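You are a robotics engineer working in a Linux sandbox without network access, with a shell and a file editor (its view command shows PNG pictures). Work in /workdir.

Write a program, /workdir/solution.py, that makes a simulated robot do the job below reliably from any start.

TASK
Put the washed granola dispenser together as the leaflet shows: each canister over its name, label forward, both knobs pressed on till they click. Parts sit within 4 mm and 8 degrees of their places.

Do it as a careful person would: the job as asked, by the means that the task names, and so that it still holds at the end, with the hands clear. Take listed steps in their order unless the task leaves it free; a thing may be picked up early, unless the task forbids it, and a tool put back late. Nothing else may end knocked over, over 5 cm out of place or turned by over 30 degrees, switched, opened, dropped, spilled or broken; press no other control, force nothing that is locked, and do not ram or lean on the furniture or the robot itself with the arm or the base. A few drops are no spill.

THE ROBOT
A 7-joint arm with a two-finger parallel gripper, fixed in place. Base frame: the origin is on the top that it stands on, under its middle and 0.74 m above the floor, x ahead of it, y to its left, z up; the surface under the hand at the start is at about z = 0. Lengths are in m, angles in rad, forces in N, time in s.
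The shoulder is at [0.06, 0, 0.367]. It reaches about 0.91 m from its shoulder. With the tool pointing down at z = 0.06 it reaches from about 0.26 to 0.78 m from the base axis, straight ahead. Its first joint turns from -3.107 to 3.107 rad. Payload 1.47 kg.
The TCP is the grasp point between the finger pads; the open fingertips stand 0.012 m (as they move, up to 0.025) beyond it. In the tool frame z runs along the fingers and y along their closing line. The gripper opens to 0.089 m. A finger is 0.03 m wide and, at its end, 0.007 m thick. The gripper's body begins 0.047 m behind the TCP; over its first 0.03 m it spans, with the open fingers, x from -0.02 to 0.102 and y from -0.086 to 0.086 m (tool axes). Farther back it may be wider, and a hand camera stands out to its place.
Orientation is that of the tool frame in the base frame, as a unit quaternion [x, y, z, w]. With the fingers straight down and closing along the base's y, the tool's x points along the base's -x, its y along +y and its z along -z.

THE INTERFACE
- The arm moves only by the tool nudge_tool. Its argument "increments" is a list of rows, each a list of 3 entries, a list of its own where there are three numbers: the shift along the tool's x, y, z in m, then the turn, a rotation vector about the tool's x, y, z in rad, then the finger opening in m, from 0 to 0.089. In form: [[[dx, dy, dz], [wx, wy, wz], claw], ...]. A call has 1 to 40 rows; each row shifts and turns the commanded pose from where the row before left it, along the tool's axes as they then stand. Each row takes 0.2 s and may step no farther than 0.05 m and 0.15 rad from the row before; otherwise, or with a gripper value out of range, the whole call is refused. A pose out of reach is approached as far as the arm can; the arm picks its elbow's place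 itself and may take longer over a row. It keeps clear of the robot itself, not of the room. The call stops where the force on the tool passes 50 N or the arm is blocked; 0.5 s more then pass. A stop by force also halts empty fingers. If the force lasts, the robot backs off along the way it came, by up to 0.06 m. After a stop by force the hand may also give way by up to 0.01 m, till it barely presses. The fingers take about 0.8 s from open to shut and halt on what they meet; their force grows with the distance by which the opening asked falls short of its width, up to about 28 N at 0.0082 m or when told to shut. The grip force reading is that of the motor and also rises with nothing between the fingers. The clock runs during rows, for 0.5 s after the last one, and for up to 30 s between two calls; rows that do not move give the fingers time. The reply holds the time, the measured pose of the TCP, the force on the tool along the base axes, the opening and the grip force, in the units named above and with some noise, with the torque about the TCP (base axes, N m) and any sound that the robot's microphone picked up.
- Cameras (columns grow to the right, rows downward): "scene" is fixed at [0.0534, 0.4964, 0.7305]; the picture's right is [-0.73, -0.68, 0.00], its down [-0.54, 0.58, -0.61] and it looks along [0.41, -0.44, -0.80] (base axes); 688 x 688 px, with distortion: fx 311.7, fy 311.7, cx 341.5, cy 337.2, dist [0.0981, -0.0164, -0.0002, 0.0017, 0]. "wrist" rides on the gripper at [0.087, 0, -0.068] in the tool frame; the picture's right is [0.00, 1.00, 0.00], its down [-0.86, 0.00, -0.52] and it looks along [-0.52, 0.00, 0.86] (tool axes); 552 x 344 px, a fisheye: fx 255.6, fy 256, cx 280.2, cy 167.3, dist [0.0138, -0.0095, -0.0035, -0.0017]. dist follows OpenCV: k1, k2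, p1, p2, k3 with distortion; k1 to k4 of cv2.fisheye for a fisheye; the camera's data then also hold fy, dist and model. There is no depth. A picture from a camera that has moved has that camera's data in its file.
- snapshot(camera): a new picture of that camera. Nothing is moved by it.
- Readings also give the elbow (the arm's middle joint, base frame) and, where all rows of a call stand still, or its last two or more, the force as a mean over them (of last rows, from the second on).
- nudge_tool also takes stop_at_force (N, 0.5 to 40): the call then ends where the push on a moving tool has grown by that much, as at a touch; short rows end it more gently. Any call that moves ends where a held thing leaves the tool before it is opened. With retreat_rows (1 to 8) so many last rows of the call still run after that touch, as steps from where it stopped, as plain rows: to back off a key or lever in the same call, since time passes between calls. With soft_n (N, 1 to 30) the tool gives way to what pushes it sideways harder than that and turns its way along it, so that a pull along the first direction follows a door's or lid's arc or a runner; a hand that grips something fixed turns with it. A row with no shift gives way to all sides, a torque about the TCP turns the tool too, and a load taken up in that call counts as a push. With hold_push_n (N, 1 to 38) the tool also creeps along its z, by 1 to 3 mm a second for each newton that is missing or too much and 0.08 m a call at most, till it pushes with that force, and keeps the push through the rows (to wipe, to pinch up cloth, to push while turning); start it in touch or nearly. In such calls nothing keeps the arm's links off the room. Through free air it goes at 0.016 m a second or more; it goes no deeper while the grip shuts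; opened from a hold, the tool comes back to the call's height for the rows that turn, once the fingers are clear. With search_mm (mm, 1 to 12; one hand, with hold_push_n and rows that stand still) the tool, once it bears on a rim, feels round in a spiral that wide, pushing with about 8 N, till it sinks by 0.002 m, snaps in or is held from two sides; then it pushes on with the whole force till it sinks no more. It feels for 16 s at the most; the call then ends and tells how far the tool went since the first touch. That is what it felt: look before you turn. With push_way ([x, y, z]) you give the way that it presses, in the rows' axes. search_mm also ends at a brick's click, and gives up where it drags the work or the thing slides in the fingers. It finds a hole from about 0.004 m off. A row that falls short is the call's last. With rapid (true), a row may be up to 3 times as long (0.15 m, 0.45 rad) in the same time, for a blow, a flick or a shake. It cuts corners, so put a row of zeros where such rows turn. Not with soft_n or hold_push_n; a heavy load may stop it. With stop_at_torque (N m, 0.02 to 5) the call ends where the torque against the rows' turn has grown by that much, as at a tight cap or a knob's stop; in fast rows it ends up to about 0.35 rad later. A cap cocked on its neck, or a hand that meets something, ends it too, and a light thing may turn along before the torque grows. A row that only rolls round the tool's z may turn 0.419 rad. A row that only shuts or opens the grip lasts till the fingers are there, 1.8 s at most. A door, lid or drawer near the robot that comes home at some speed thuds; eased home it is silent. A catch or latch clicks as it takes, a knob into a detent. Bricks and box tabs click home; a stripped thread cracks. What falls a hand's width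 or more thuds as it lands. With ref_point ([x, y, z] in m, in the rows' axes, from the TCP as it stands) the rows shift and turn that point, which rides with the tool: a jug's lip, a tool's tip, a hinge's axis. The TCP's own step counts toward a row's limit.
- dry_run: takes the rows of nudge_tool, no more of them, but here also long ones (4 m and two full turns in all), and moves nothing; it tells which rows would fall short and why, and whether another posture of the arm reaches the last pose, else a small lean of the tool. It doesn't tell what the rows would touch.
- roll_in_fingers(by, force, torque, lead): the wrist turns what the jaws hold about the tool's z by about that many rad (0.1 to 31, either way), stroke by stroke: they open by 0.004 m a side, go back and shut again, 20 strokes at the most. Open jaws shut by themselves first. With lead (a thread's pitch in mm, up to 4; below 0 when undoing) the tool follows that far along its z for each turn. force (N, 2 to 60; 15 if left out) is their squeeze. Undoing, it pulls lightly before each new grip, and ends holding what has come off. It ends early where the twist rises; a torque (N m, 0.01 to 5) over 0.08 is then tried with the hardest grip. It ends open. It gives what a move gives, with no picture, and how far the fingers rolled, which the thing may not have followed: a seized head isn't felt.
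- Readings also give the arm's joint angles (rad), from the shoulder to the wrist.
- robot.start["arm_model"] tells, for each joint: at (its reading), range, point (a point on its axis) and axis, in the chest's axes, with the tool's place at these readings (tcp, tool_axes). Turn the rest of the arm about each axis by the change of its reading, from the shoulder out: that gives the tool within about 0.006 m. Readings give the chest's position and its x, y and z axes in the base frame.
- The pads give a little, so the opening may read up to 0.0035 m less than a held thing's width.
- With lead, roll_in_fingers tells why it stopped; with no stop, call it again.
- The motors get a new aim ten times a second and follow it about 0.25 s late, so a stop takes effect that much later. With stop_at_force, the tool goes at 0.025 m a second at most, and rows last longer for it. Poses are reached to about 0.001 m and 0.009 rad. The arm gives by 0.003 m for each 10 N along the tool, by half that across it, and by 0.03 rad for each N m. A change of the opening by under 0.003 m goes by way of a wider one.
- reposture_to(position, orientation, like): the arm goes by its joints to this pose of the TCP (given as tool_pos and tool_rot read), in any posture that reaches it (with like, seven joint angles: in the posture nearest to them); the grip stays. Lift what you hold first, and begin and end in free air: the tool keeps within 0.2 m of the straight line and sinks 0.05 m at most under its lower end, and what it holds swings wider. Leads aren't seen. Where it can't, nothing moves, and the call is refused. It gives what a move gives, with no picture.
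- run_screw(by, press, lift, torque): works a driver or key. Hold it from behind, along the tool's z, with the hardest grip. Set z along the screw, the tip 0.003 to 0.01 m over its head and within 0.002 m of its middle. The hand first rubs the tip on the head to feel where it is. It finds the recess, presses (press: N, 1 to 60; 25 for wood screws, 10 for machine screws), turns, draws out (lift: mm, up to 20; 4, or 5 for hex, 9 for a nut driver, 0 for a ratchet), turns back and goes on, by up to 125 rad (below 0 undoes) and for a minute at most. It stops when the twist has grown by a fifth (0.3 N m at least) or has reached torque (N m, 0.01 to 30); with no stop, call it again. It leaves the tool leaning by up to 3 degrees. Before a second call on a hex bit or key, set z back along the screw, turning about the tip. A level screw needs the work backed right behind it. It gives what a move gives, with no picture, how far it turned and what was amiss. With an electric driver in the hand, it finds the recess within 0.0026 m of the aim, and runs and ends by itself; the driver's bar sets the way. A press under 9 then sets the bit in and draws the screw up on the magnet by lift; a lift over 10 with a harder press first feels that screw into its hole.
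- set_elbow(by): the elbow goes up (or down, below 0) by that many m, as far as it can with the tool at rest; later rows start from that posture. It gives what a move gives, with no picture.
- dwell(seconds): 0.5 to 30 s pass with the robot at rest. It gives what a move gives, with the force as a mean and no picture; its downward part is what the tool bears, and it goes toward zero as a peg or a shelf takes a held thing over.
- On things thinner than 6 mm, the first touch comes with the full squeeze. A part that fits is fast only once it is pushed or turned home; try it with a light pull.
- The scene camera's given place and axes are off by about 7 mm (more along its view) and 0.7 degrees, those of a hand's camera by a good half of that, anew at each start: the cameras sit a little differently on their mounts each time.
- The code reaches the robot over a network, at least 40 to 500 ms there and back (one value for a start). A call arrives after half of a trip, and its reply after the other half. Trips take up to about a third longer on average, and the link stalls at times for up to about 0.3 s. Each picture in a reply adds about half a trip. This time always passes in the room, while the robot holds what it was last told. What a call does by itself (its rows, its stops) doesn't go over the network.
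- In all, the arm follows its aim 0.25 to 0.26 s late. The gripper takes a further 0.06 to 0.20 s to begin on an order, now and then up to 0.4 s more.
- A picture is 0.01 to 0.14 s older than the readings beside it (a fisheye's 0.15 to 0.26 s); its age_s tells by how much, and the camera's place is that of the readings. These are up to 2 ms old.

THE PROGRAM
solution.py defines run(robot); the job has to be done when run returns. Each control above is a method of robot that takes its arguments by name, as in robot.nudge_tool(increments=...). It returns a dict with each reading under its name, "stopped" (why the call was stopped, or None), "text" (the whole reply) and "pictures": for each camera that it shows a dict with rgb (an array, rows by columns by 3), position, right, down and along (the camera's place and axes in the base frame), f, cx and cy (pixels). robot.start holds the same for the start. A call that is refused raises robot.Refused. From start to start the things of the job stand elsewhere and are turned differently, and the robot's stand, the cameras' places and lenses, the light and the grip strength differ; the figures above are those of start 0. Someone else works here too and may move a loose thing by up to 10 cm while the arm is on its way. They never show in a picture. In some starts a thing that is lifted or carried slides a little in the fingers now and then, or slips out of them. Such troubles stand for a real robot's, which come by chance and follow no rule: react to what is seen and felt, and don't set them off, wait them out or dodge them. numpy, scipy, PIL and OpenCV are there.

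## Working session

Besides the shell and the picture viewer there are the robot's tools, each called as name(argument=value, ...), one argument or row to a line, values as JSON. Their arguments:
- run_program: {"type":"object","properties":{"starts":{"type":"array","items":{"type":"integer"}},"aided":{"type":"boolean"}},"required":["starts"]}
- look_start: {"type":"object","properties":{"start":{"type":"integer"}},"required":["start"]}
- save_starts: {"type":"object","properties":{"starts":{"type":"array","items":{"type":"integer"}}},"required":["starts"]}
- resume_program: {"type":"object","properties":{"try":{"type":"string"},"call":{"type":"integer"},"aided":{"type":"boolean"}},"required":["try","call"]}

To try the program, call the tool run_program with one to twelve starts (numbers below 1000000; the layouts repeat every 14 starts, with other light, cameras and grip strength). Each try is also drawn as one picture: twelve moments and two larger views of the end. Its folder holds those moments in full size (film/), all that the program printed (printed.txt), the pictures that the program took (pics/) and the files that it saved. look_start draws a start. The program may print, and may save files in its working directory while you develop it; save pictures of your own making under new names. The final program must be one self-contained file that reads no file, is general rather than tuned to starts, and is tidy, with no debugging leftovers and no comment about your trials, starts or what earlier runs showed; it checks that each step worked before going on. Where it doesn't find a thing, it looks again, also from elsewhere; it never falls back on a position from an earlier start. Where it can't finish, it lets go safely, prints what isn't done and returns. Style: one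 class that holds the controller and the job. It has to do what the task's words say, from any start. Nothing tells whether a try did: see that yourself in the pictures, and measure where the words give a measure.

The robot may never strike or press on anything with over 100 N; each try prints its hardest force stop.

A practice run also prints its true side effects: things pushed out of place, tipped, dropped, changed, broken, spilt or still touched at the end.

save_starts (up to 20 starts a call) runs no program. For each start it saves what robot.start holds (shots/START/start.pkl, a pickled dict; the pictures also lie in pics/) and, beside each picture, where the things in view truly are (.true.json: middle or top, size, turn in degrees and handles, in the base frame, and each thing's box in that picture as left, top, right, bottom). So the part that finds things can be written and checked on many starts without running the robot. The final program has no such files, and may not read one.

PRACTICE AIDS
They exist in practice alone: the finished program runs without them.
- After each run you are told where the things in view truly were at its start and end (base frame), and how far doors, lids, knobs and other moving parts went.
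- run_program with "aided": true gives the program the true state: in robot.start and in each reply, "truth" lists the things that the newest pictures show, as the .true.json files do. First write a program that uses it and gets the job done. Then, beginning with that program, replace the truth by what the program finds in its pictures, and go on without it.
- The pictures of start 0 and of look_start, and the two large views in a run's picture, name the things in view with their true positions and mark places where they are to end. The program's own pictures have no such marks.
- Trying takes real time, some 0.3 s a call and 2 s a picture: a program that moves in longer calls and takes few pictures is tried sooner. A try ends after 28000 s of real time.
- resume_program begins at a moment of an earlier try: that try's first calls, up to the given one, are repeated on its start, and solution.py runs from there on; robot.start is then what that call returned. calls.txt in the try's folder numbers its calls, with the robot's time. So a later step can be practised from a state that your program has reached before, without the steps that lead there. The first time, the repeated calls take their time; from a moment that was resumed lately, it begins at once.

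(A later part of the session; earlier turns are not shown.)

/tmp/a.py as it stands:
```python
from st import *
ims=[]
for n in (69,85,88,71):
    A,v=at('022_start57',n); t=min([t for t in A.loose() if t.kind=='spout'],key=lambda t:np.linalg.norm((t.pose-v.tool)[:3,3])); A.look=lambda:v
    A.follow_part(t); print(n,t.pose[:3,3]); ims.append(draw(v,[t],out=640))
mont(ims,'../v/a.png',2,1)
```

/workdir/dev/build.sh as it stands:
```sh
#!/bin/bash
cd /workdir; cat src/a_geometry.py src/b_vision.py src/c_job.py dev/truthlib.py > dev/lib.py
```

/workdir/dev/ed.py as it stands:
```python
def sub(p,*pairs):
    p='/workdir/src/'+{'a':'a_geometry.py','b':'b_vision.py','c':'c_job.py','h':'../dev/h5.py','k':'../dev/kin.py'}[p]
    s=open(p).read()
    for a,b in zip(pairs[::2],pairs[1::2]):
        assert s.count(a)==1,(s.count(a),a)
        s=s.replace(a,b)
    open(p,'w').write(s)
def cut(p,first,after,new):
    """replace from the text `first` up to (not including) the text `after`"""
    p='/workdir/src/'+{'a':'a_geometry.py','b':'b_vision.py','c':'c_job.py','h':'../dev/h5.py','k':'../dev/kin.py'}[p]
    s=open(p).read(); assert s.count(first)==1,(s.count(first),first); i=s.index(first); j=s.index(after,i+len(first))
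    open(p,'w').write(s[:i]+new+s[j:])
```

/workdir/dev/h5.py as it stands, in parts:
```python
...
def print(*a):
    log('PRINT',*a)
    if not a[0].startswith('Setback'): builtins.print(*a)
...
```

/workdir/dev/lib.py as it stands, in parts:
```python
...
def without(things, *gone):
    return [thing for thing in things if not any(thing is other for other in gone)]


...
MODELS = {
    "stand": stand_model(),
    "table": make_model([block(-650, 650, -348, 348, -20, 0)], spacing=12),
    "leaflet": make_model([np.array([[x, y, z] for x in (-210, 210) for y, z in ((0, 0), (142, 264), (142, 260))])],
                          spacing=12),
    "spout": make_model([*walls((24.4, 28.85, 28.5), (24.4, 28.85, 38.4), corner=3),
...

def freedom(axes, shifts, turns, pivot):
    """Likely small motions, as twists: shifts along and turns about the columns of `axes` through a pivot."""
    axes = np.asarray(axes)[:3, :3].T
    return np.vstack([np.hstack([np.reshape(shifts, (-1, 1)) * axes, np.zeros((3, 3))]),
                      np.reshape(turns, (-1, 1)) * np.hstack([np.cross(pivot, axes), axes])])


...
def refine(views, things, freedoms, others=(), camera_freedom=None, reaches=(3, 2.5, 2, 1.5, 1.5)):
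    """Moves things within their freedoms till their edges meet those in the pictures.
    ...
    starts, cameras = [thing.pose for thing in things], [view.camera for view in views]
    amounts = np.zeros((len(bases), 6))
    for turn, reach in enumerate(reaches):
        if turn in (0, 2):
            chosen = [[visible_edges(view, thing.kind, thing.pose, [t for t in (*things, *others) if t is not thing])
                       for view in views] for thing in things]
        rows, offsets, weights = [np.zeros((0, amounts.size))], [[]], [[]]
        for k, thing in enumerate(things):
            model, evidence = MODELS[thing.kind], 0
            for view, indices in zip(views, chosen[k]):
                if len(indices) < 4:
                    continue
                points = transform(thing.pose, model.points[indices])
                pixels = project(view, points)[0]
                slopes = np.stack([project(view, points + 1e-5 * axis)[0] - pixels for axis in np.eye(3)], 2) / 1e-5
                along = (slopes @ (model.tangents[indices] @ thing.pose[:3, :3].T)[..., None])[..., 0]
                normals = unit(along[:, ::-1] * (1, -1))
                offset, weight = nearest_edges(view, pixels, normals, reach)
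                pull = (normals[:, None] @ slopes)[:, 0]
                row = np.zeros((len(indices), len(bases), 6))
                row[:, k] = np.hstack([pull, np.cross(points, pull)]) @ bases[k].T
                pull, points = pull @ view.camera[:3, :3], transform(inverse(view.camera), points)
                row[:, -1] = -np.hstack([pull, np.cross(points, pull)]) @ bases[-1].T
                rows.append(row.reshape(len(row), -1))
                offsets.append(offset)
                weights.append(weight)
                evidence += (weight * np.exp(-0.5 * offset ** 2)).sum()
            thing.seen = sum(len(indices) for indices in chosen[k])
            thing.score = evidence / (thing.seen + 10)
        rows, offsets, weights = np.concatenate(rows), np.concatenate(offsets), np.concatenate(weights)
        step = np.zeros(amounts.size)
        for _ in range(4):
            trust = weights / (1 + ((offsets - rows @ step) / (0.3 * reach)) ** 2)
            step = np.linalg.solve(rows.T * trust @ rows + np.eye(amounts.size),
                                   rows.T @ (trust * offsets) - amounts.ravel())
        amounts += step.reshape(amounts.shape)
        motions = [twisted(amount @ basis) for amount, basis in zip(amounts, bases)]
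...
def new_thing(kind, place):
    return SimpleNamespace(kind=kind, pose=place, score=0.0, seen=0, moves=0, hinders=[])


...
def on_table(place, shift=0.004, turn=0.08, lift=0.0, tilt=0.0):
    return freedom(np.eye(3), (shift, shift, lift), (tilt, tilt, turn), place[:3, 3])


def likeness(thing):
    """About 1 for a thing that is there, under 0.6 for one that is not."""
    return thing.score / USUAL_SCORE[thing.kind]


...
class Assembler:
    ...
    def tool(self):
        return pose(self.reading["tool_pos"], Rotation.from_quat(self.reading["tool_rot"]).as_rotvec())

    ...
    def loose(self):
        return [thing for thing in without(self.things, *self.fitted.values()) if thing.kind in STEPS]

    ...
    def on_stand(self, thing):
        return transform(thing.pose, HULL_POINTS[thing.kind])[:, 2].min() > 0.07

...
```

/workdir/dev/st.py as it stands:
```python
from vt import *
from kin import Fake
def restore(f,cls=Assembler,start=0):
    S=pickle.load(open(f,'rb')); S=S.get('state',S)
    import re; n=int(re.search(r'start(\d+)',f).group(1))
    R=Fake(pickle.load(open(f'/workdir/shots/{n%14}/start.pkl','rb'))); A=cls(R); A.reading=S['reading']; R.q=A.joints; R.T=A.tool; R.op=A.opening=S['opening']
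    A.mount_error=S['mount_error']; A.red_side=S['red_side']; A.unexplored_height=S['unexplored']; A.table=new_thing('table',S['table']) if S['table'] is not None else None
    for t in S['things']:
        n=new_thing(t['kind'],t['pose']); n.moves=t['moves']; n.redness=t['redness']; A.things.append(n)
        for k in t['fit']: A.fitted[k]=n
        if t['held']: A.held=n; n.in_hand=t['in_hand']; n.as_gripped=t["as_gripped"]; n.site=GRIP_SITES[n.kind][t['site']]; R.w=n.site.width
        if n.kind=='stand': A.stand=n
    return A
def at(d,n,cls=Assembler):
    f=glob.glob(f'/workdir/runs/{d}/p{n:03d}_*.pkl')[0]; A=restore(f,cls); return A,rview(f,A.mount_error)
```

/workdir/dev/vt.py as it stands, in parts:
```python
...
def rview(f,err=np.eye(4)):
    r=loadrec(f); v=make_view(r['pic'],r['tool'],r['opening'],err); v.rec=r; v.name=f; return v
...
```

View /workdir/v/a.png

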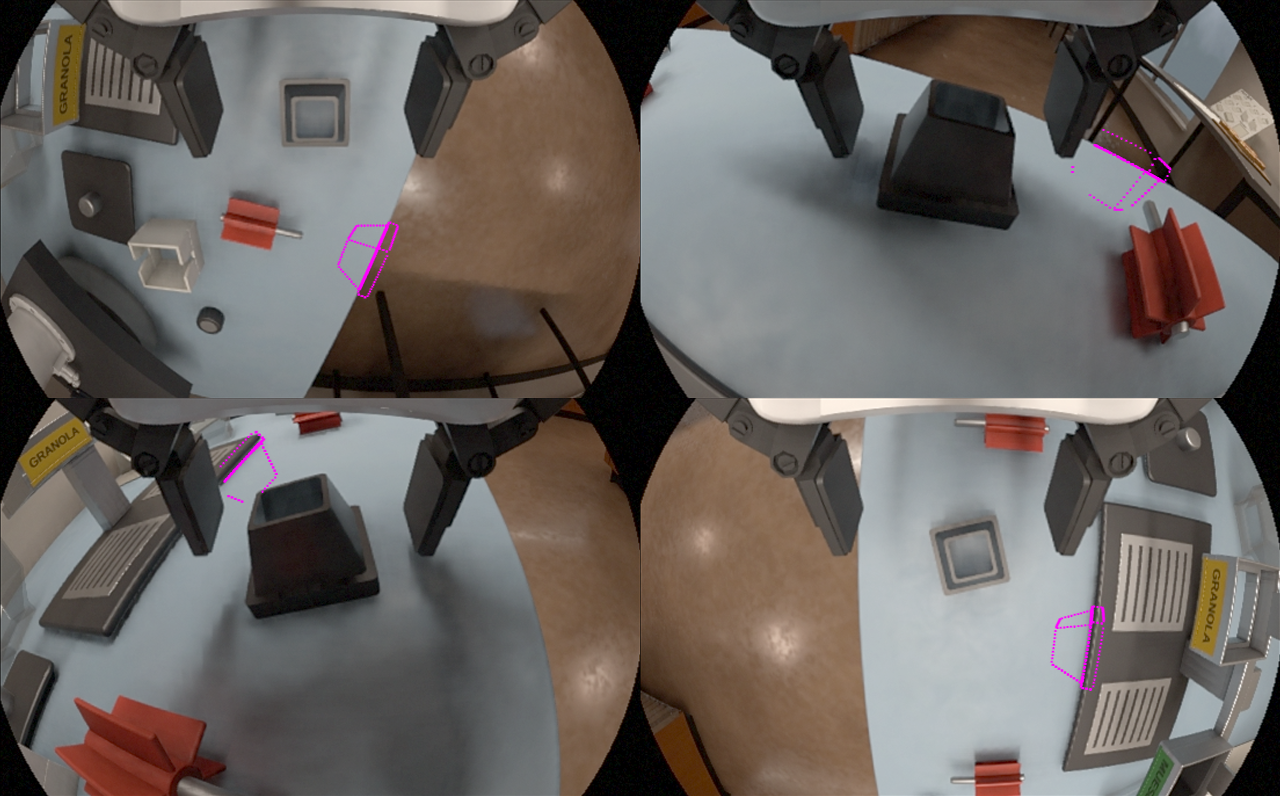

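```bash
cd /workdir/dev; cp lib.py lib_old.py; cat > /tmp/e.py <<'EOF'
from ed import *
sub('b','model, evidence = MODELS[thing.kind], 0\n','model, evidence, outline = MODELS[thing.kind], 0, 1e-9\n',
'''                evidence += (weight * np.exp(-0.5 * offset ** 2)).sum()
''','''                share = 1 / crowding(pixels)
                evidence, outline = evidence + share @ (weight * np.exp(-0.5 * offset ** 2)), outline + share.sum()
''',
'thing.score = evidence / (thing.seen + 10)','thing.score = evidence / outline * thing.seen / (thing.seen + 10)',
'''def freedom(axes, shifts, turns, pivot):
''','''def crowding(pixels):
    """For each point, how many fall on the same spot of the picture; together they count as one."""
    _, spots, counts = np.unique(pixels // 2.5 @ (1, 1000), return_inverse=True, return_counts=True)
    return counts[spots]


def freedom(axes, shifts, turns, pivot):
''')
EOF
./py /tmp/e.py; bash build.sh; cat > v1.py <<'EOF'
from st import *
import lib_old,collections
R=collections.defaultdict(list)
def both(v,t,oth):
    out=[]
    for L in (lib_old,lib):
        n=new_thing(t.kind,t.pose); L.refine([v],[n],[on_table(t.pose,0.002,0.03,lift=0.001)],oth); out.append(likeness(n))
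    return out
for d in ('022_start55','022_start58','022_start60','020_start46'):
    for f in sorted(glob.glob(f'../runs/{d}/p*.pkl'))[15::1]:
        A=restore(f); v=rview(f,A.mount_error); tag=f.split('_',2)[2][:-4]
        if tag=='follow_part': t=min(A.loose(),key=lambda t:np.linalg.norm((t.pose-v.tool)[:3,3]))
        elif A.held: t=new_thing(A.held.kind,v.tool@A.held.in_hand); tag='hand'
        elif A.unchecked or tag=='inspect':
            c=[x for x in A.loose() if A.on_stand(x)]
            if not c: continue
            t=c[0]
        else: continue
        R[t.kind,tag].append(both(v,t,[o for o in A.things if o is not t and o is not A.held]))
    f=sorted(glob.glob(f'../runs/{d}/s0*.pkl'))[0]; A=restore(f); V=[rview(g,A.mount_error) for g in sorted(glob.glob(f'../runs/{d}/p*.pkl'))[4:12]]
    for t in A.things+[A.table]:
        o=[]
        for L in (lib_old,lib):
            n=new_thing(t.kind,t.pose); L.refine(V,[n],[on_table(t.pose,0.002,0.03)],without(A.things,t)); o.append(likeness(n))
        R[t.kind,'survey'].append(o)
for k in sorted(R): a=np.array(R[k]); print(*k,len(a),a.mean(0),a.min(0))
EOF
./py v1.py | paste - - ; ./py /tmp/a.py
```

```text
canister follow_part 23 [0.97 0.96] [0.3  0.29]	canister hand 19 [0.94 0.93] [0.61 0.62]
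canister inspect 16 [1.09 1.09] [0.96 0.95]	canister survey 8 [0.99 0.99] [0.89 0.91]
housing follow_part 19 [1.06 1.07] [0.2 0.2]	housing hand 20 [1.09 1.09] [0.85 0.86]
housing inspect 16 [1.07 1.12] [0.95 0.98]	housing survey 8 [0.99 1.  ] [0.85 0.85]
knob follow_part 16 [1.11 1.11] [0.96 0.96]	knob hand 16 [0.97 0.97] [0.64 0.64]
knob inspect 16 [1.03 1.05] [0.99 0.99]	knob survey 8 [1.29 1.29] [1.22 1.21]
leaflet survey 4 [1.3  1.29] [1.18 1.18]	lid follow_part 27 [0.99 1.  ] [0.77 0.78]
lid hand 22 [0.87 0.87] [0.49 0.48]	lid inspect 16 [0.99 1.  ] [0.89 0.88]
lid survey 8 [1.07 1.1 ] [0.94 1.  ]	spout follow_part 16 [1.07 1.2 ] [0.97 1.06]
spout hand 16 [0.95 1.06] [0.82 0.92]	spout inspect 16 [0.98 1.13] [0.85 0.99]
spout survey 8 [1.07 1.18] [0.86 0.96]	stand survey 4 [1.05 1.08] [0.99 1.02]
table survey 4 [1.65 1.65] [1.59 1.59]	wheel follow_part 18 [0.94 0.93] [0.84 0.81]
wheel hand 20 [0.9 0.9] [0.78 0.78]	wheel inspect 16 [0.76 0.75] [0.59 0.61]
wheel survey 8 [1.08 1.07] [1.02 1.01]	
69 [ 0.05 -0.43  0.01]
85 [-0.03 -0.4  -0.01]
88 [ 0.19 -0.47 -0.01]
71 [ 0.07 -0.46  0.01]
```

```bash
cd /workdir && ls && wc -l src/*.py && cat dev/mk.sh && cat src/a_geometry.py
```

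```text
dev
log.txt
pics
runs
shots
solution.py
src
src_old
src_v1
src_v2
src_v3
src_v4
src_v5
start0
v
   421 src/a_geometry.py
   575 src/b_vision.py
   947 src/c_job.py
  1943 total
#!/bin/bash
cd /workdir; bash dev/build.sh
if [ "$1" = final ]; then cat src/a_geometry.py src/b_vision.py src/c_job.py > solution.py; else cat src/a_geometry.py src/b_vision.py src/c_job.py dev/h5.py > solution.py; fi
python -c "import solution" && echo built
"""Assembles the granola dispenser: spouts, housings, wheels, knobs, canisters, lids."""
import re
from collections import Counter
from contextlib import contextmanager
from functools import cache
from itertools import product
from types import SimpleNamespace

import cv2
import numpy as np
from scipy.ndimage import gaussian_filter1d
from scipy.optimize import least_squares
from scipy.sparse.csgraph import dijkstra
from scipy.spatial import ConvexHull
from scipy.spatial.transform import Rotation

MM = 0.001
X, Y, Z = np.eye(3)


# ---------------------------------------------------------------- poses (4 x 4 matrices)

def pose(position=(0, 0, 0), turn=(0, 0, 0)):
    """A pose from a position and a rotation vector."""
    matrix = np.eye(4)
    matrix[:3, :3] = Rotation.from_rotvec(np.array(turn, float)).as_matrix()
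    matrix[:3, 3] = position
    return matrix


def pose_from_axes(position, x, y, z):
    matrix = np.eye(4)
    matrix[:3] = np.column_stack([x, y, z, position])
    return matrix


def shifted(matrix, shift):
    """The pose (or poses) moved along the base axes."""
    moved = np.array(matrix)
    moved[..., :3, 3] += shift
    return moved


def inverse(matrix):
    return np.linalg.inv(matrix)


def transform(matrix, points):
    return np.asarray(points) @ matrix[:3, :3].T + matrix[:3, 3]


def transform_each(matrices, points):
    """The same points at each of many poses."""
    return points @ matrices[:, :3, :3].transpose(0, 2, 1) + matrices[:, None, :3, 3]


def turn_of(matrix):
    return Rotation.from_matrix(matrix[..., :3, :3]).as_rotvec()


def yaw_of(matrix):
    return np.arctan2(matrix[1, 0], matrix[0, 0])


def gap_between(first, second):
    """Distance and angle between two poses."""
    change = inverse(first) @ second
    return np.linalg.norm(change[:3, 3]), np.linalg.norm(turn_of(change))


def unit(vectors):
    vectors = np.asarray(vectors, float)
    return vectors / (np.linalg.norm(vectors, axis=-1, keepdims=True) + 1e-12)


def wrapped(angles):
    return (angles + np.pi) % (2 * np.pi) - np.pi


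def generators_of(twists):
    """Twists (shift, turn) as 4 x 4 matrices."""
    generators = np.zeros(np.shape(twists)[:-1] + (4, 4))
    generators[..., :3, 3] = twists[..., :3]
    generators[..., :3, :3] = np.cross(np.eye(3), twists[..., None, 3:])
    return generators


def spins(count):
    return [pose(turn=Z * 2 * np.pi * k / count) for k in range(count)]


def boxes(*limits):
    """Boxes given as (x0, x1, y0, y1, z0, z1) in mm, as low and high corners in m."""
    spans = np.sort(np.array(limits, float).reshape(-1, 3, 2), axis=2)
    return spans.transpose(0, 2, 1) * MM


def box_points(solids, spacing):
    """Points on the faces of boxes."""
    points = []
    for low, high in solids:
        ticks = [np.linspace(a, b, int(np.ceil((b - a) / spacing)) + 1) for a, b in zip(low, high)]
        grid = np.array(list(product(*ticks)))
        points.append(grid[(np.isclose(grid, low) | np.isclose(grid, high)).any(axis=1)])
    return np.concatenate(points)


def distance_to_boxes(points, place, solids):
    """Signed distance from points to the nearest of some boxes that stand at a pose."""
    x, y, z = np.moveaxis((points - place[:3, 3]) @ place[:3, :3], -1, 0)
    nearest = np.full(points.shape[:-1], np.inf)
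    for low, high in solids:
        out = [np.abs(along - (a + b) / 2) - (b - a) / 2 for along, a, b in zip((x, y, z), low, high)]
        inside = np.minimum(np.maximum(np.maximum(out[0], out[1]), out[2]), 0)
        nearest = np.minimum(nearest, np.sqrt(sum(np.maximum(side, 0) ** 2 for side in out)) + inside)
    return nearest


# ---------------------------------------------------------------- the robot's shape

FULL_OPENING = 0.089
PEDESTAL = boxes((-141, 141, -132, 216, 62, 101), (-115, 115, -75, 155, 0, 62), (-160, -60, 120, 220, 0, 1200))
BASE_COLUMN_RADIUS = 0.07


def fingertip_reach(opening):
    """How far the fingertips stand beyond the TCP."""
    return np.interp(opening, [0.02, 0.036, 0.058, 0.07, 0.089], [0.025, 0.0245, 0.0216, 0.0188, 0.0123])


def finger_boxes(opening):
    half, tip = opening / 2 / MM, fingertip_reach(opening) / MM
    return boxes(*[limits for s in (-1, 1) for limits in (
        (-15, 15, s * half, s * (half + 7), tip - 10, tip),
        (-15, 15, s * half, s * (half + 11.5), tip - 45, tip - 10))])


def palm_boxes(opening):
    """The gripper behind its fingers: linkages, body, the box on its back and the camera."""
    half, tip = opening / 2 / MM, fingertip_reach(opening) / MM
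    knuckle = np.interp(half, [0, 12, 29, 45], [52, 63, 75, 86])
    return boxes(*[limits for s in (-1, 1) for limits in (
        (-14, 14, s * max(half - 8, 0), s * (half + 24), tip - 62, tip - 45),
        (-9, 9, s * 20, s * knuckle, -85, tip - 60))],
        (-25, 25, -51, 51, -90, -46), (-35, 35, -48, 48, -150, -90), (-58, -30, -18, 18, -120, -78),
        (72, 106, -15, 15, -100, -62), (35, 75, -8, 8, -128, -90))


@cache
def hand_points(opening):
    """Points that cover the palm, and points that cover the fingers."""
    return box_points(palm_boxes(opening), 0.025), box_points(finger_boxes(opening), 0.015)


# ---------------------------------------------------------------- the parts
# A part's origin is the middle of its foot as it lies on the table, its front is -y.
# A wheel's origin is the middle of its vanes, and its long shaft end points to the front.

CUP_X, CUP_Y, CUP_RIM = 0.072, -0.0018, 0.135
TABLE_HALF_X, TABLE_HALF_Y = 0.65, 0.348
STEPS = ("spout", "housing", "wheel", "knob", "canister", "lid")

HULLS = {
    "pedestal": PEDESTAL,
    "stand": boxes((-145, 145, -74, 74, 0, 14), (-106, -38, -36, 32, 86, 135), (38, 106, -36, 32, 86, 135),
                   (-88, -56, 29, 45, 120, 160), (56, 88, 29, 45, 120, 160),
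                   (-100, 100, 32, 53, 104, 123), (-18, 18, 35, 67, 0, 123)),
    "leaflet": boxes((-210, 210, 0, 193, 0, 70), (-210, 210, 35, 180, 70, 140),
                     (-210, 210, 72, 168, 140, 205), (-210, 210, 107, 156, 205, 268)),
    "spout": boxes((-29, 29, -29, 29, 20, 38), (-21, 21, -21, 21, 0, 20)),
    "housing": boxes((-29, 29, -29, 29, 0, 50)),
    "wheel": boxes((-22, 22, -24, 24, -19.5, 19.5), (-4, 4, -50, 30, -4, 4)),
    "knob": boxes((-17, 17, -17, 17, 0, 21)),
    "canister": boxes((-52, 52, -52, 52, 30, 135), (-36, 36, -36, 36, 0, 30)),
    "lid": boxes((-52, 52, -52, 52, 0, 12), (-12, 12, -12, 12, 12, 31)),
}
SYMMETRY = {"table": 2, "stand": 1, "leaflet": 1,
            "spout": 4, "housing": 2, "wheel": 1, "knob": 24, "canister": 1, "lid": 4}

HULL_POINTS = {kind: box_points(hull, 0.015) for kind, hull in HULLS.items() if kind != "pedestal"}
HULL_CORNERS = {kind: box_points(hull, 2) for kind, hull in HULLS.items()}
OPEN_ROOM = 0.03

# Where each part ends, from the middle of its cup, and the part whose place it follows.
SEATS = {
    "spout": pose((0, 0, 0.0867)),
    "housing": pose((0, 0, 0.125)),
    "wheel": pose((0, 0.0002, 0.15)),
    "knob": pose((0, -0.035, 0.15), X * np.pi / 2),
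    "canister": pose((0, 0, 0.164)),
    "lid": pose((0, 0, 0.292)),
}
SUPPORTS = {"wheel": "housing", "knob": "housing", "canister": "housing", "lid": "canister"}
# How far from its seat a part is measured in the fingers, and from where it feels its way in.
HOVER = {"spout": 0.055, "housing": 0.06, "wheel": 0.075, "knob": 0.055, "canister": 0.06, "lid": 0.05}
ENTRY = {"spout": 0.006, "housing": 0.016, "wheel": 0.05, "knob": 0.021, "canister": 0.016, "lid": 0.013}
# How far short of its seat a part is already guided by it.
LAST_BIT = {"spout": 0.002, "housing": 0.004, "wheel": 0.006, "canister": 0.004, "lid": 0.003}
# The table in front of the stand, which the hand sweeps when it brings a knob.
KNOB_ROOM = boxes((-170, 170, -330, 0, -10, 10))
# How much wider than a part the fingers are when they come to it, and when they leave it on the stand.
SLACK, RELEASE = 0.024, 0.013
# How far to the side a part is tried, in turn, when it meets the rim of its seat.
PROBES = (0.0, 0.0012, -0.0012)


def nearest_twin(kind, place, like):
    """Of the poses that a part's symmetry makes the same, the one most like another pose."""
    return min((place @ spin for spin in spins(SYMMETRY[kind])), key=lambda twin: gap_between(twin, like)[1])


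def misfit(kind, place, seat):
    """Distance and angle between a part and its seat; wheels and knobs may stand at any turn."""
    distance, angle = gap_between(nearest_twin(kind, place, seat), seat)
    axis = {"wheel": 1, "knob": 2}.get(kind)
    return distance, angle if axis is None else np.arccos(np.clip(place[:3, axis] @ seat[:3, axis], -1, 1))


def is_seated(thing, seat):
    distance, angle = misfit(thing.kind, thing.pose, seat)
    return distance < 0.0036 and angle < 0.1


def room_between(first, second):
    """The gap between two things; below 0 if they overlap."""
    return min(distance_to_boxes(transform(a.pose, HULL_POINTS[a.kind]), b.pose, HULLS[b.kind]).min()
               for a, b in ((first, second), (second, first)))


def without(things, *gone):
    return [thing for thing in things if not any(thing is other for other in gone)]


# ---------------------------------------------------------------- grasps

APPROACHES = np.radians(np.arange(-176, 180, 8))
PAD_SHIFTS, PAD_DEPTHS = np.arange(-30, 31, 2) * MM, np.arange(-12, 41) * MM
CAMERA_IN_TOOL = np.array([0.087, 0, -0.068])


def patch(*rectangles):
    """Points that fill rectangles (x0, x1, z0, z1) in mm, in the plane y = 0."""
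    return box_points(boxes(*[(x0, x1, 0, 0, z0, z1) for x0, x1, z0, z1 in rectangles]), 0.002)


def inside_pad(distance, enough):
    """The worth of a point at a distance from the pad's edge: the farther in, the safer the hold."""
    return np.interp(distance, [0, 0.001, enough], [0, 0.35, 1])


def grip_site(kind, heading, centre, width, faces, barred=(), floors=(), cost=0.0, roll=0.0):
    """A place where the fingers can pinch a part, with the worth of each approach, shift and depth.

    Its frame lies at `centre` in the part's, turned by `heading`; the fingers close along its y on
    `faces` and keep out of `barred`. On the stand they stay over `floors` (normal, height). A part
    that is gripped with a `roll` about the frame's x is fitted with that roll undone. In mm and degrees."""
    level = pose(np.array(centre) * MM, Z * np.radians(heading))
    frame = level @ pose(turn=X * np.radians(roll))
    unroll = level @ inverse(frame)
    face, bars = (patch(*spans) - Z * centre[2] * MM if spans else np.zeros((0, 3)) for spans in (faces, barred))
    outline = transform(inverse(frame), box_points(HULLS[kind], 0.006))
    weight = np.exp(-0.5 * (np.linalg.norm(face, axis=1) / 0.016) ** 2)
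    z = np.column_stack([np.sin(APPROACHES), 0 * APPROACHES, -np.cos(APPROACHES)])
    x, worth = np.cross(Y, z), []
    for across, along in zip(x, z):
        aside, behind = zip(*[(np.abs(points @ across - PAD_SHIFTS[:, None]), PAD_DEPTHS[:, None] - points @ along)
                              for points in (face, bars, outline)])
        cover = inside_pad(0.015 - aside[0], 0.01) * weight @ inside_pad(behind[0], 0.018).T
        blocked = (1.0 * (aside[1] < 0.0165) @ (behind[1] > -0.0015).T
                   + 1.0 * (aside[2] < 0.018) @ (behind[2] > 0.036).T + (behind[2] > 0.058).any(axis=1))
        worth.append(cover * (blocked == 0))
    worth = np.array(worth) * (1 - 5 * np.abs(PAD_SHIFTS)[:, None] - 4 * np.maximum(PAD_DEPTHS - 0.018, 0))
    return SimpleNamespace(frame=frame, width=width * MM, x=x, z=z, worth=worth / worth.max(), cost=cost,
                           unroll=unroll, on_rim=len(barred) > 1,
                           floors=[np.array([*normal, -height * MM]) @ unroll for normal, height in floors])


def between(inner, outer, low, high):
    """Two rectangles, one on each side of the middle."""
    return [(-outer, -inner, low, high), (inner, outer, low, high)]


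NOT_FOR_FITTING = [(Z, 1000)]
GRIP_SITES = {
    "spout": [grip_site("spout", 0, (0, 0, 33), 58, [(-26, 26, 28.5, 38.4)], floors=[(Z, 23)]),
              grip_site("spout", 0, (0, 26.6, 33), 4.5, [(-24, 24, 28.5, 38.4)],
                        between(23, 31, 20, 38.4) + [(-31, 31, 20, 25)], [(Z, 23)], cost=2.5)],
    "housing": [grip_site("housing", 90, (0, 0, 33), 58, [(-29, 29, 0, 50)], floors=[(Z, 17)]),
                grip_site("housing", 0, (0, 0, 33), 58, between(8, 29, 0, 50), floors=[(Z, 37)], cost=0.5),
                grip_site("housing", 90, (27.5, 0, 40), 3, [(-26, 26, 0, 50)], between(25, 31, 0, 50), [(Z, 17)], cost=1),
                grip_site("housing", 0, (0, 27.5, 40), 3, between(7, 26, 0, 50), between(25, 31, 0, 50), [(Z, 37)], cost=1.5)],
    "wheel": [grip_site("wheel", 90, (0, -33, 0), 8, [(-16, 7, 0, 0)], [(8, 58, -22, 22)], [(-Y, 32), (Z, -18)],
                        cost=abs(roll) / 40, roll=roll) for roll in (0, -18, 18, -34, 34, -50, 50)]
    + [grip_site("wheel", 90, (0, 0, 0), 44, [(-22, 22, 0, 0)], floors=NOT_FOR_FITTING, cost=0.5),
       grip_site("wheel", 0, (0, 0, 13), 48, between(5, 11, 9, 19), [(-4, 4, -4, 4)], NOT_FOR_FITTING, cost=1)],
    "knob": [grip_site("knob", 0, (0, 0, 10), 35, [(0, 0, 2, 18)], floors=[(Z, 2)])],
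    "canister": [grip_site("canister", 90 * k, (x, y, 118), 3, [(-42, 42, 70, 135)], between(44, 54, 60, 135))
                 for k, (x, y) in enumerate(((0, 51), (51, 0), (0, -51), (-51, 0)))]
    + [grip_site("canister", 90 * k, (0, 0, 6), 64, [(-31, 31, 0, 12)], [(-52, 52, 19, 70)], NOT_FOR_FITTING)
       for k in (0, 1)],
    "lid": [grip_site("lid", heading, (0, 0, 21), 23.5, [(0, 0, 12, 29)], [(-75, 75, 0, 12.5)])
            for heading in (0, 22.5, 45, 67.5)],
}


def level_under(place, height=0.0):
    """The plane just over a level surface, in the frame of a part at a pose."""
    return place[2] - (0, 0, 0, height + 0.002)


def grasps_at(site, floors):
    """The best grasp (the tool's pose in the part's frame, cost) for each approach that stays over some planes."""
    worth = site.worth
    for floor in floors:
        normal, offset = (floor @ site.frame)[:3], (floor @ site.frame)[3]
        across, along = (site.x @ normal)[:, None, None], (site.z @ normal)[:, None, None]
        lowest = (offset + across * PAD_SHIFTS[:, None] + along * PAD_DEPTHS - 0.015 * np.abs(across)
                  - 0.045 * np.maximum(along, 0) - abs(normal[1]) * (site.width + SLACK + 0.014) / 2)
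        worth = np.where((lowest > -1e-4) & (along < 0.45), worth, 0)
    found = []
    for x, z, values in zip(site.x, site.z, worth):
        shift, depth = np.unravel_index(values.argmax(), values.shape)
        tcp = x * PAD_SHIFTS[shift] + z * (PAD_DEPTHS[depth] - fingertip_reach(site.width))
        for flip in (1, -1) if values.max() > 0.04 else ():
            found.append((site.frame @ pose_from_axes(tcp, flip * x, flip * Y, z),
                          site.cost + 3 * (1 - values.max()) ** 2))
    return found


def way_out(tools, rise, way, length):
    """For each tool pose, a path that rises a little, goes along a way and, if that is long, up."""
    paths = np.repeat(tools[:, None], 5, axis=1)
    paths[:, 1:, :3, 3] += 0.006 * rise[..., None, :] + length * way[..., None, :] * np.array([[0], [0.5], [1], [1]])
    paths[:, 4, 2, 3] += 2 * max(length - 0.04, 0)
    return paths


def fitting_cost(kind, grasp):
    """How ill a grasp suits the fitting: the hand should stand upright and the camera see the part."""
    lean = np.arccos(np.clip(-grasp[2, 2], -1, 1))
    overhead = unit(transform(grasp, CAMERA_IN_TOOL) - Z * HULLS[kind][..., 2].max() / 2)[2]
    if kind == "knob":
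        return 2 * (1 - overhead)
    if kind == "wheel":
        return 2 * (lean - 0.15) ** 2 + (8 if grasp[1, 0] < 0 else 0)
    return 1.5 * lean ** 2 + 4 * max(0.5 - overhead, 0)


# ---------------------------------------------------------------- the arm's kinematics

def arm_from(start):
    model = start["arm_model"]
    chest = pose_from_axes(start["chest position"], *start["chest axes"])
    points, axes = transform(chest, model["point"]), unit(np.array(model["axis"]) @ chest[:3, :3].T)
    return SimpleNamespace(
        at=np.array(model["at"]), limits=np.array(model["range"]), points=points, axes=axes,
        screws=generators_of(np.hstack([np.cross(points, axes), axes])),
        tool=chest @ pose_from_axes(model["tcp"], *model["tool_axes"]))


def forward(arm, joints):
    """Tool poses, joint points and joint axes for rows of joint angles."""
    angles = (np.atleast_2d(joints) - arm.at)[..., None, None]
    chain = np.eye(4) + np.sin(angles) * arm.screws + (1 - np.cos(angles)) * (arm.screws @ arm.screws)
    for k in range(1, 7):
        chain[:, k] = chain[:, k - 1] @ chain[:, k]
    points, axes = ((chain[..., :3, :3] @ vectors[..., None])[..., 0] for vectors in (arm.points, arm.axes))
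    return chain[:, 6] @ arm.tool, points + chain[..., :3, 3], axes


def solve_joints(arm, targets, seeds=None, rounds=30):
    """Joint angles for tool poses, with the elbow on top, and whether each pose is reached."""
    if seeds is None:
        wrist = targets[:, :3, 3] - 0.25 * targets[:, :3, 2] - arm.points[0]
        seeds = np.tile([0, 0.2, 0, 1.7, 0, 1.2, 0], (len(targets), 1))
        seeds[:, 0] = np.arctan2(wrist[:, 1], wrist[:, 0])
        rest = inverse(forward(arm, seeds)[0]) @ targets
        seeds[:, 6] = np.arctan2(rest[:, 1, 0] - rest[:, 0, 1], rest[:, 0, 0] + rest[:, 1, 1])
    joints = np.array(seeds, float)
    for _ in range(rounds):
        tools, points, axes = forward(arm, joints)
        turn = targets[:, :3, :3] @ tools[:, :3, :3].transpose(0, 2, 1)
        axis = turn[:, [2, 0, 1], [1, 2, 0]] - turn[:, [1, 2, 0], [2, 0, 1]]
        angle = np.arctan2(np.linalg.norm(axis, axis=1), turn.trace(axis1=1, axis2=2) - 1)
        error = np.hstack([targets[:, :3, 3] - tools[:, :3, 3], 0.3 * angle[:, None] * unit(axis)])
        if np.abs(error).max() < 1e-4:
            break
        jacobian = np.concatenate([np.cross(axes, tools[:, None, :3, 3] - points), 0.3 * axes], axis=2)
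        jacobian[:, 2] = 0
        normal = jacobian.transpose(0, 2, 1) @ jacobian + 1e-4 * np.eye(6)
        step = (jacobian @ np.linalg.solve(normal, error[..., None]))[..., 0]
        joints += step * np.minimum(1, 0.3 / (np.abs(step).max(axis=1, keepdims=True) + 1e-9))
        joints[:, 3] = np.maximum(joints[:, 3], 0.45)
    joints[:, 6] = wrapped(joints[:, 6])
    return joints, (np.linalg.norm(error, axis=1) < 0.001) & (joint_room(arm, joints).min(axis=1) > 0.07)


def joint_room(arm, joints):
    return np.minimum(joints - arm.limits[:, 0], arm.limits[:, 1] - joints)


def posture_cost(arm, joints):
    """High near joint limits, with the arm stretched or with the wrist straight."""
    room = joint_room(arm, joints)
    return (4 * (np.maximum(0.5 - room, 0) ** 2).sum(axis=1) + 4 * np.maximum(0.9 - joints[:, 3], 0) ** 2
            + 3 * np.maximum(0.5 - np.abs(joints[:, 5]), 0) ** 2 + 0.1 * joints[:, 4] ** 2)


def arm_spheres(arm, joints):
    """Centres and radii of spheres that cover the arm from the elbow to the flange."""
    tools, points, axes = forward(arm, joints)
    elbow, wrist = points[:, 3], points[:, 5]
    hinge, forearm, bend = axes[:, 3], axes[:, 4], axes[:, 5]
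    spheres = [(elbow + side * hinge, 0.062) for side in (-0.09, -0.02, 0.04)]
    spheres += [(wrist - back * forearm + side * hinge, radius)
                for back, side, radius in ((0.3, -0.075, 0.065), (0.25, -0.045, 0.06), (0.2, -0.015, 0.055))]
    spheres += [(wrist - back * forearm + side * bend, radius) for back, side, radius in (
        (0.15, 0, 0.05), (0.1, -0.008, 0.048), (0.05, -0.018, 0.048), (0, -0.022, 0.048), (0, 0.032, 0.05))]
    spheres += [(tools[:, :3, 3] - back * tools[:, :3, 2], 0.047) for back in (0.265, 0.22, 0.17)]
    centres, radii = zip(*spheres)
    return np.stack(centres, 1), np.array(radii)
```

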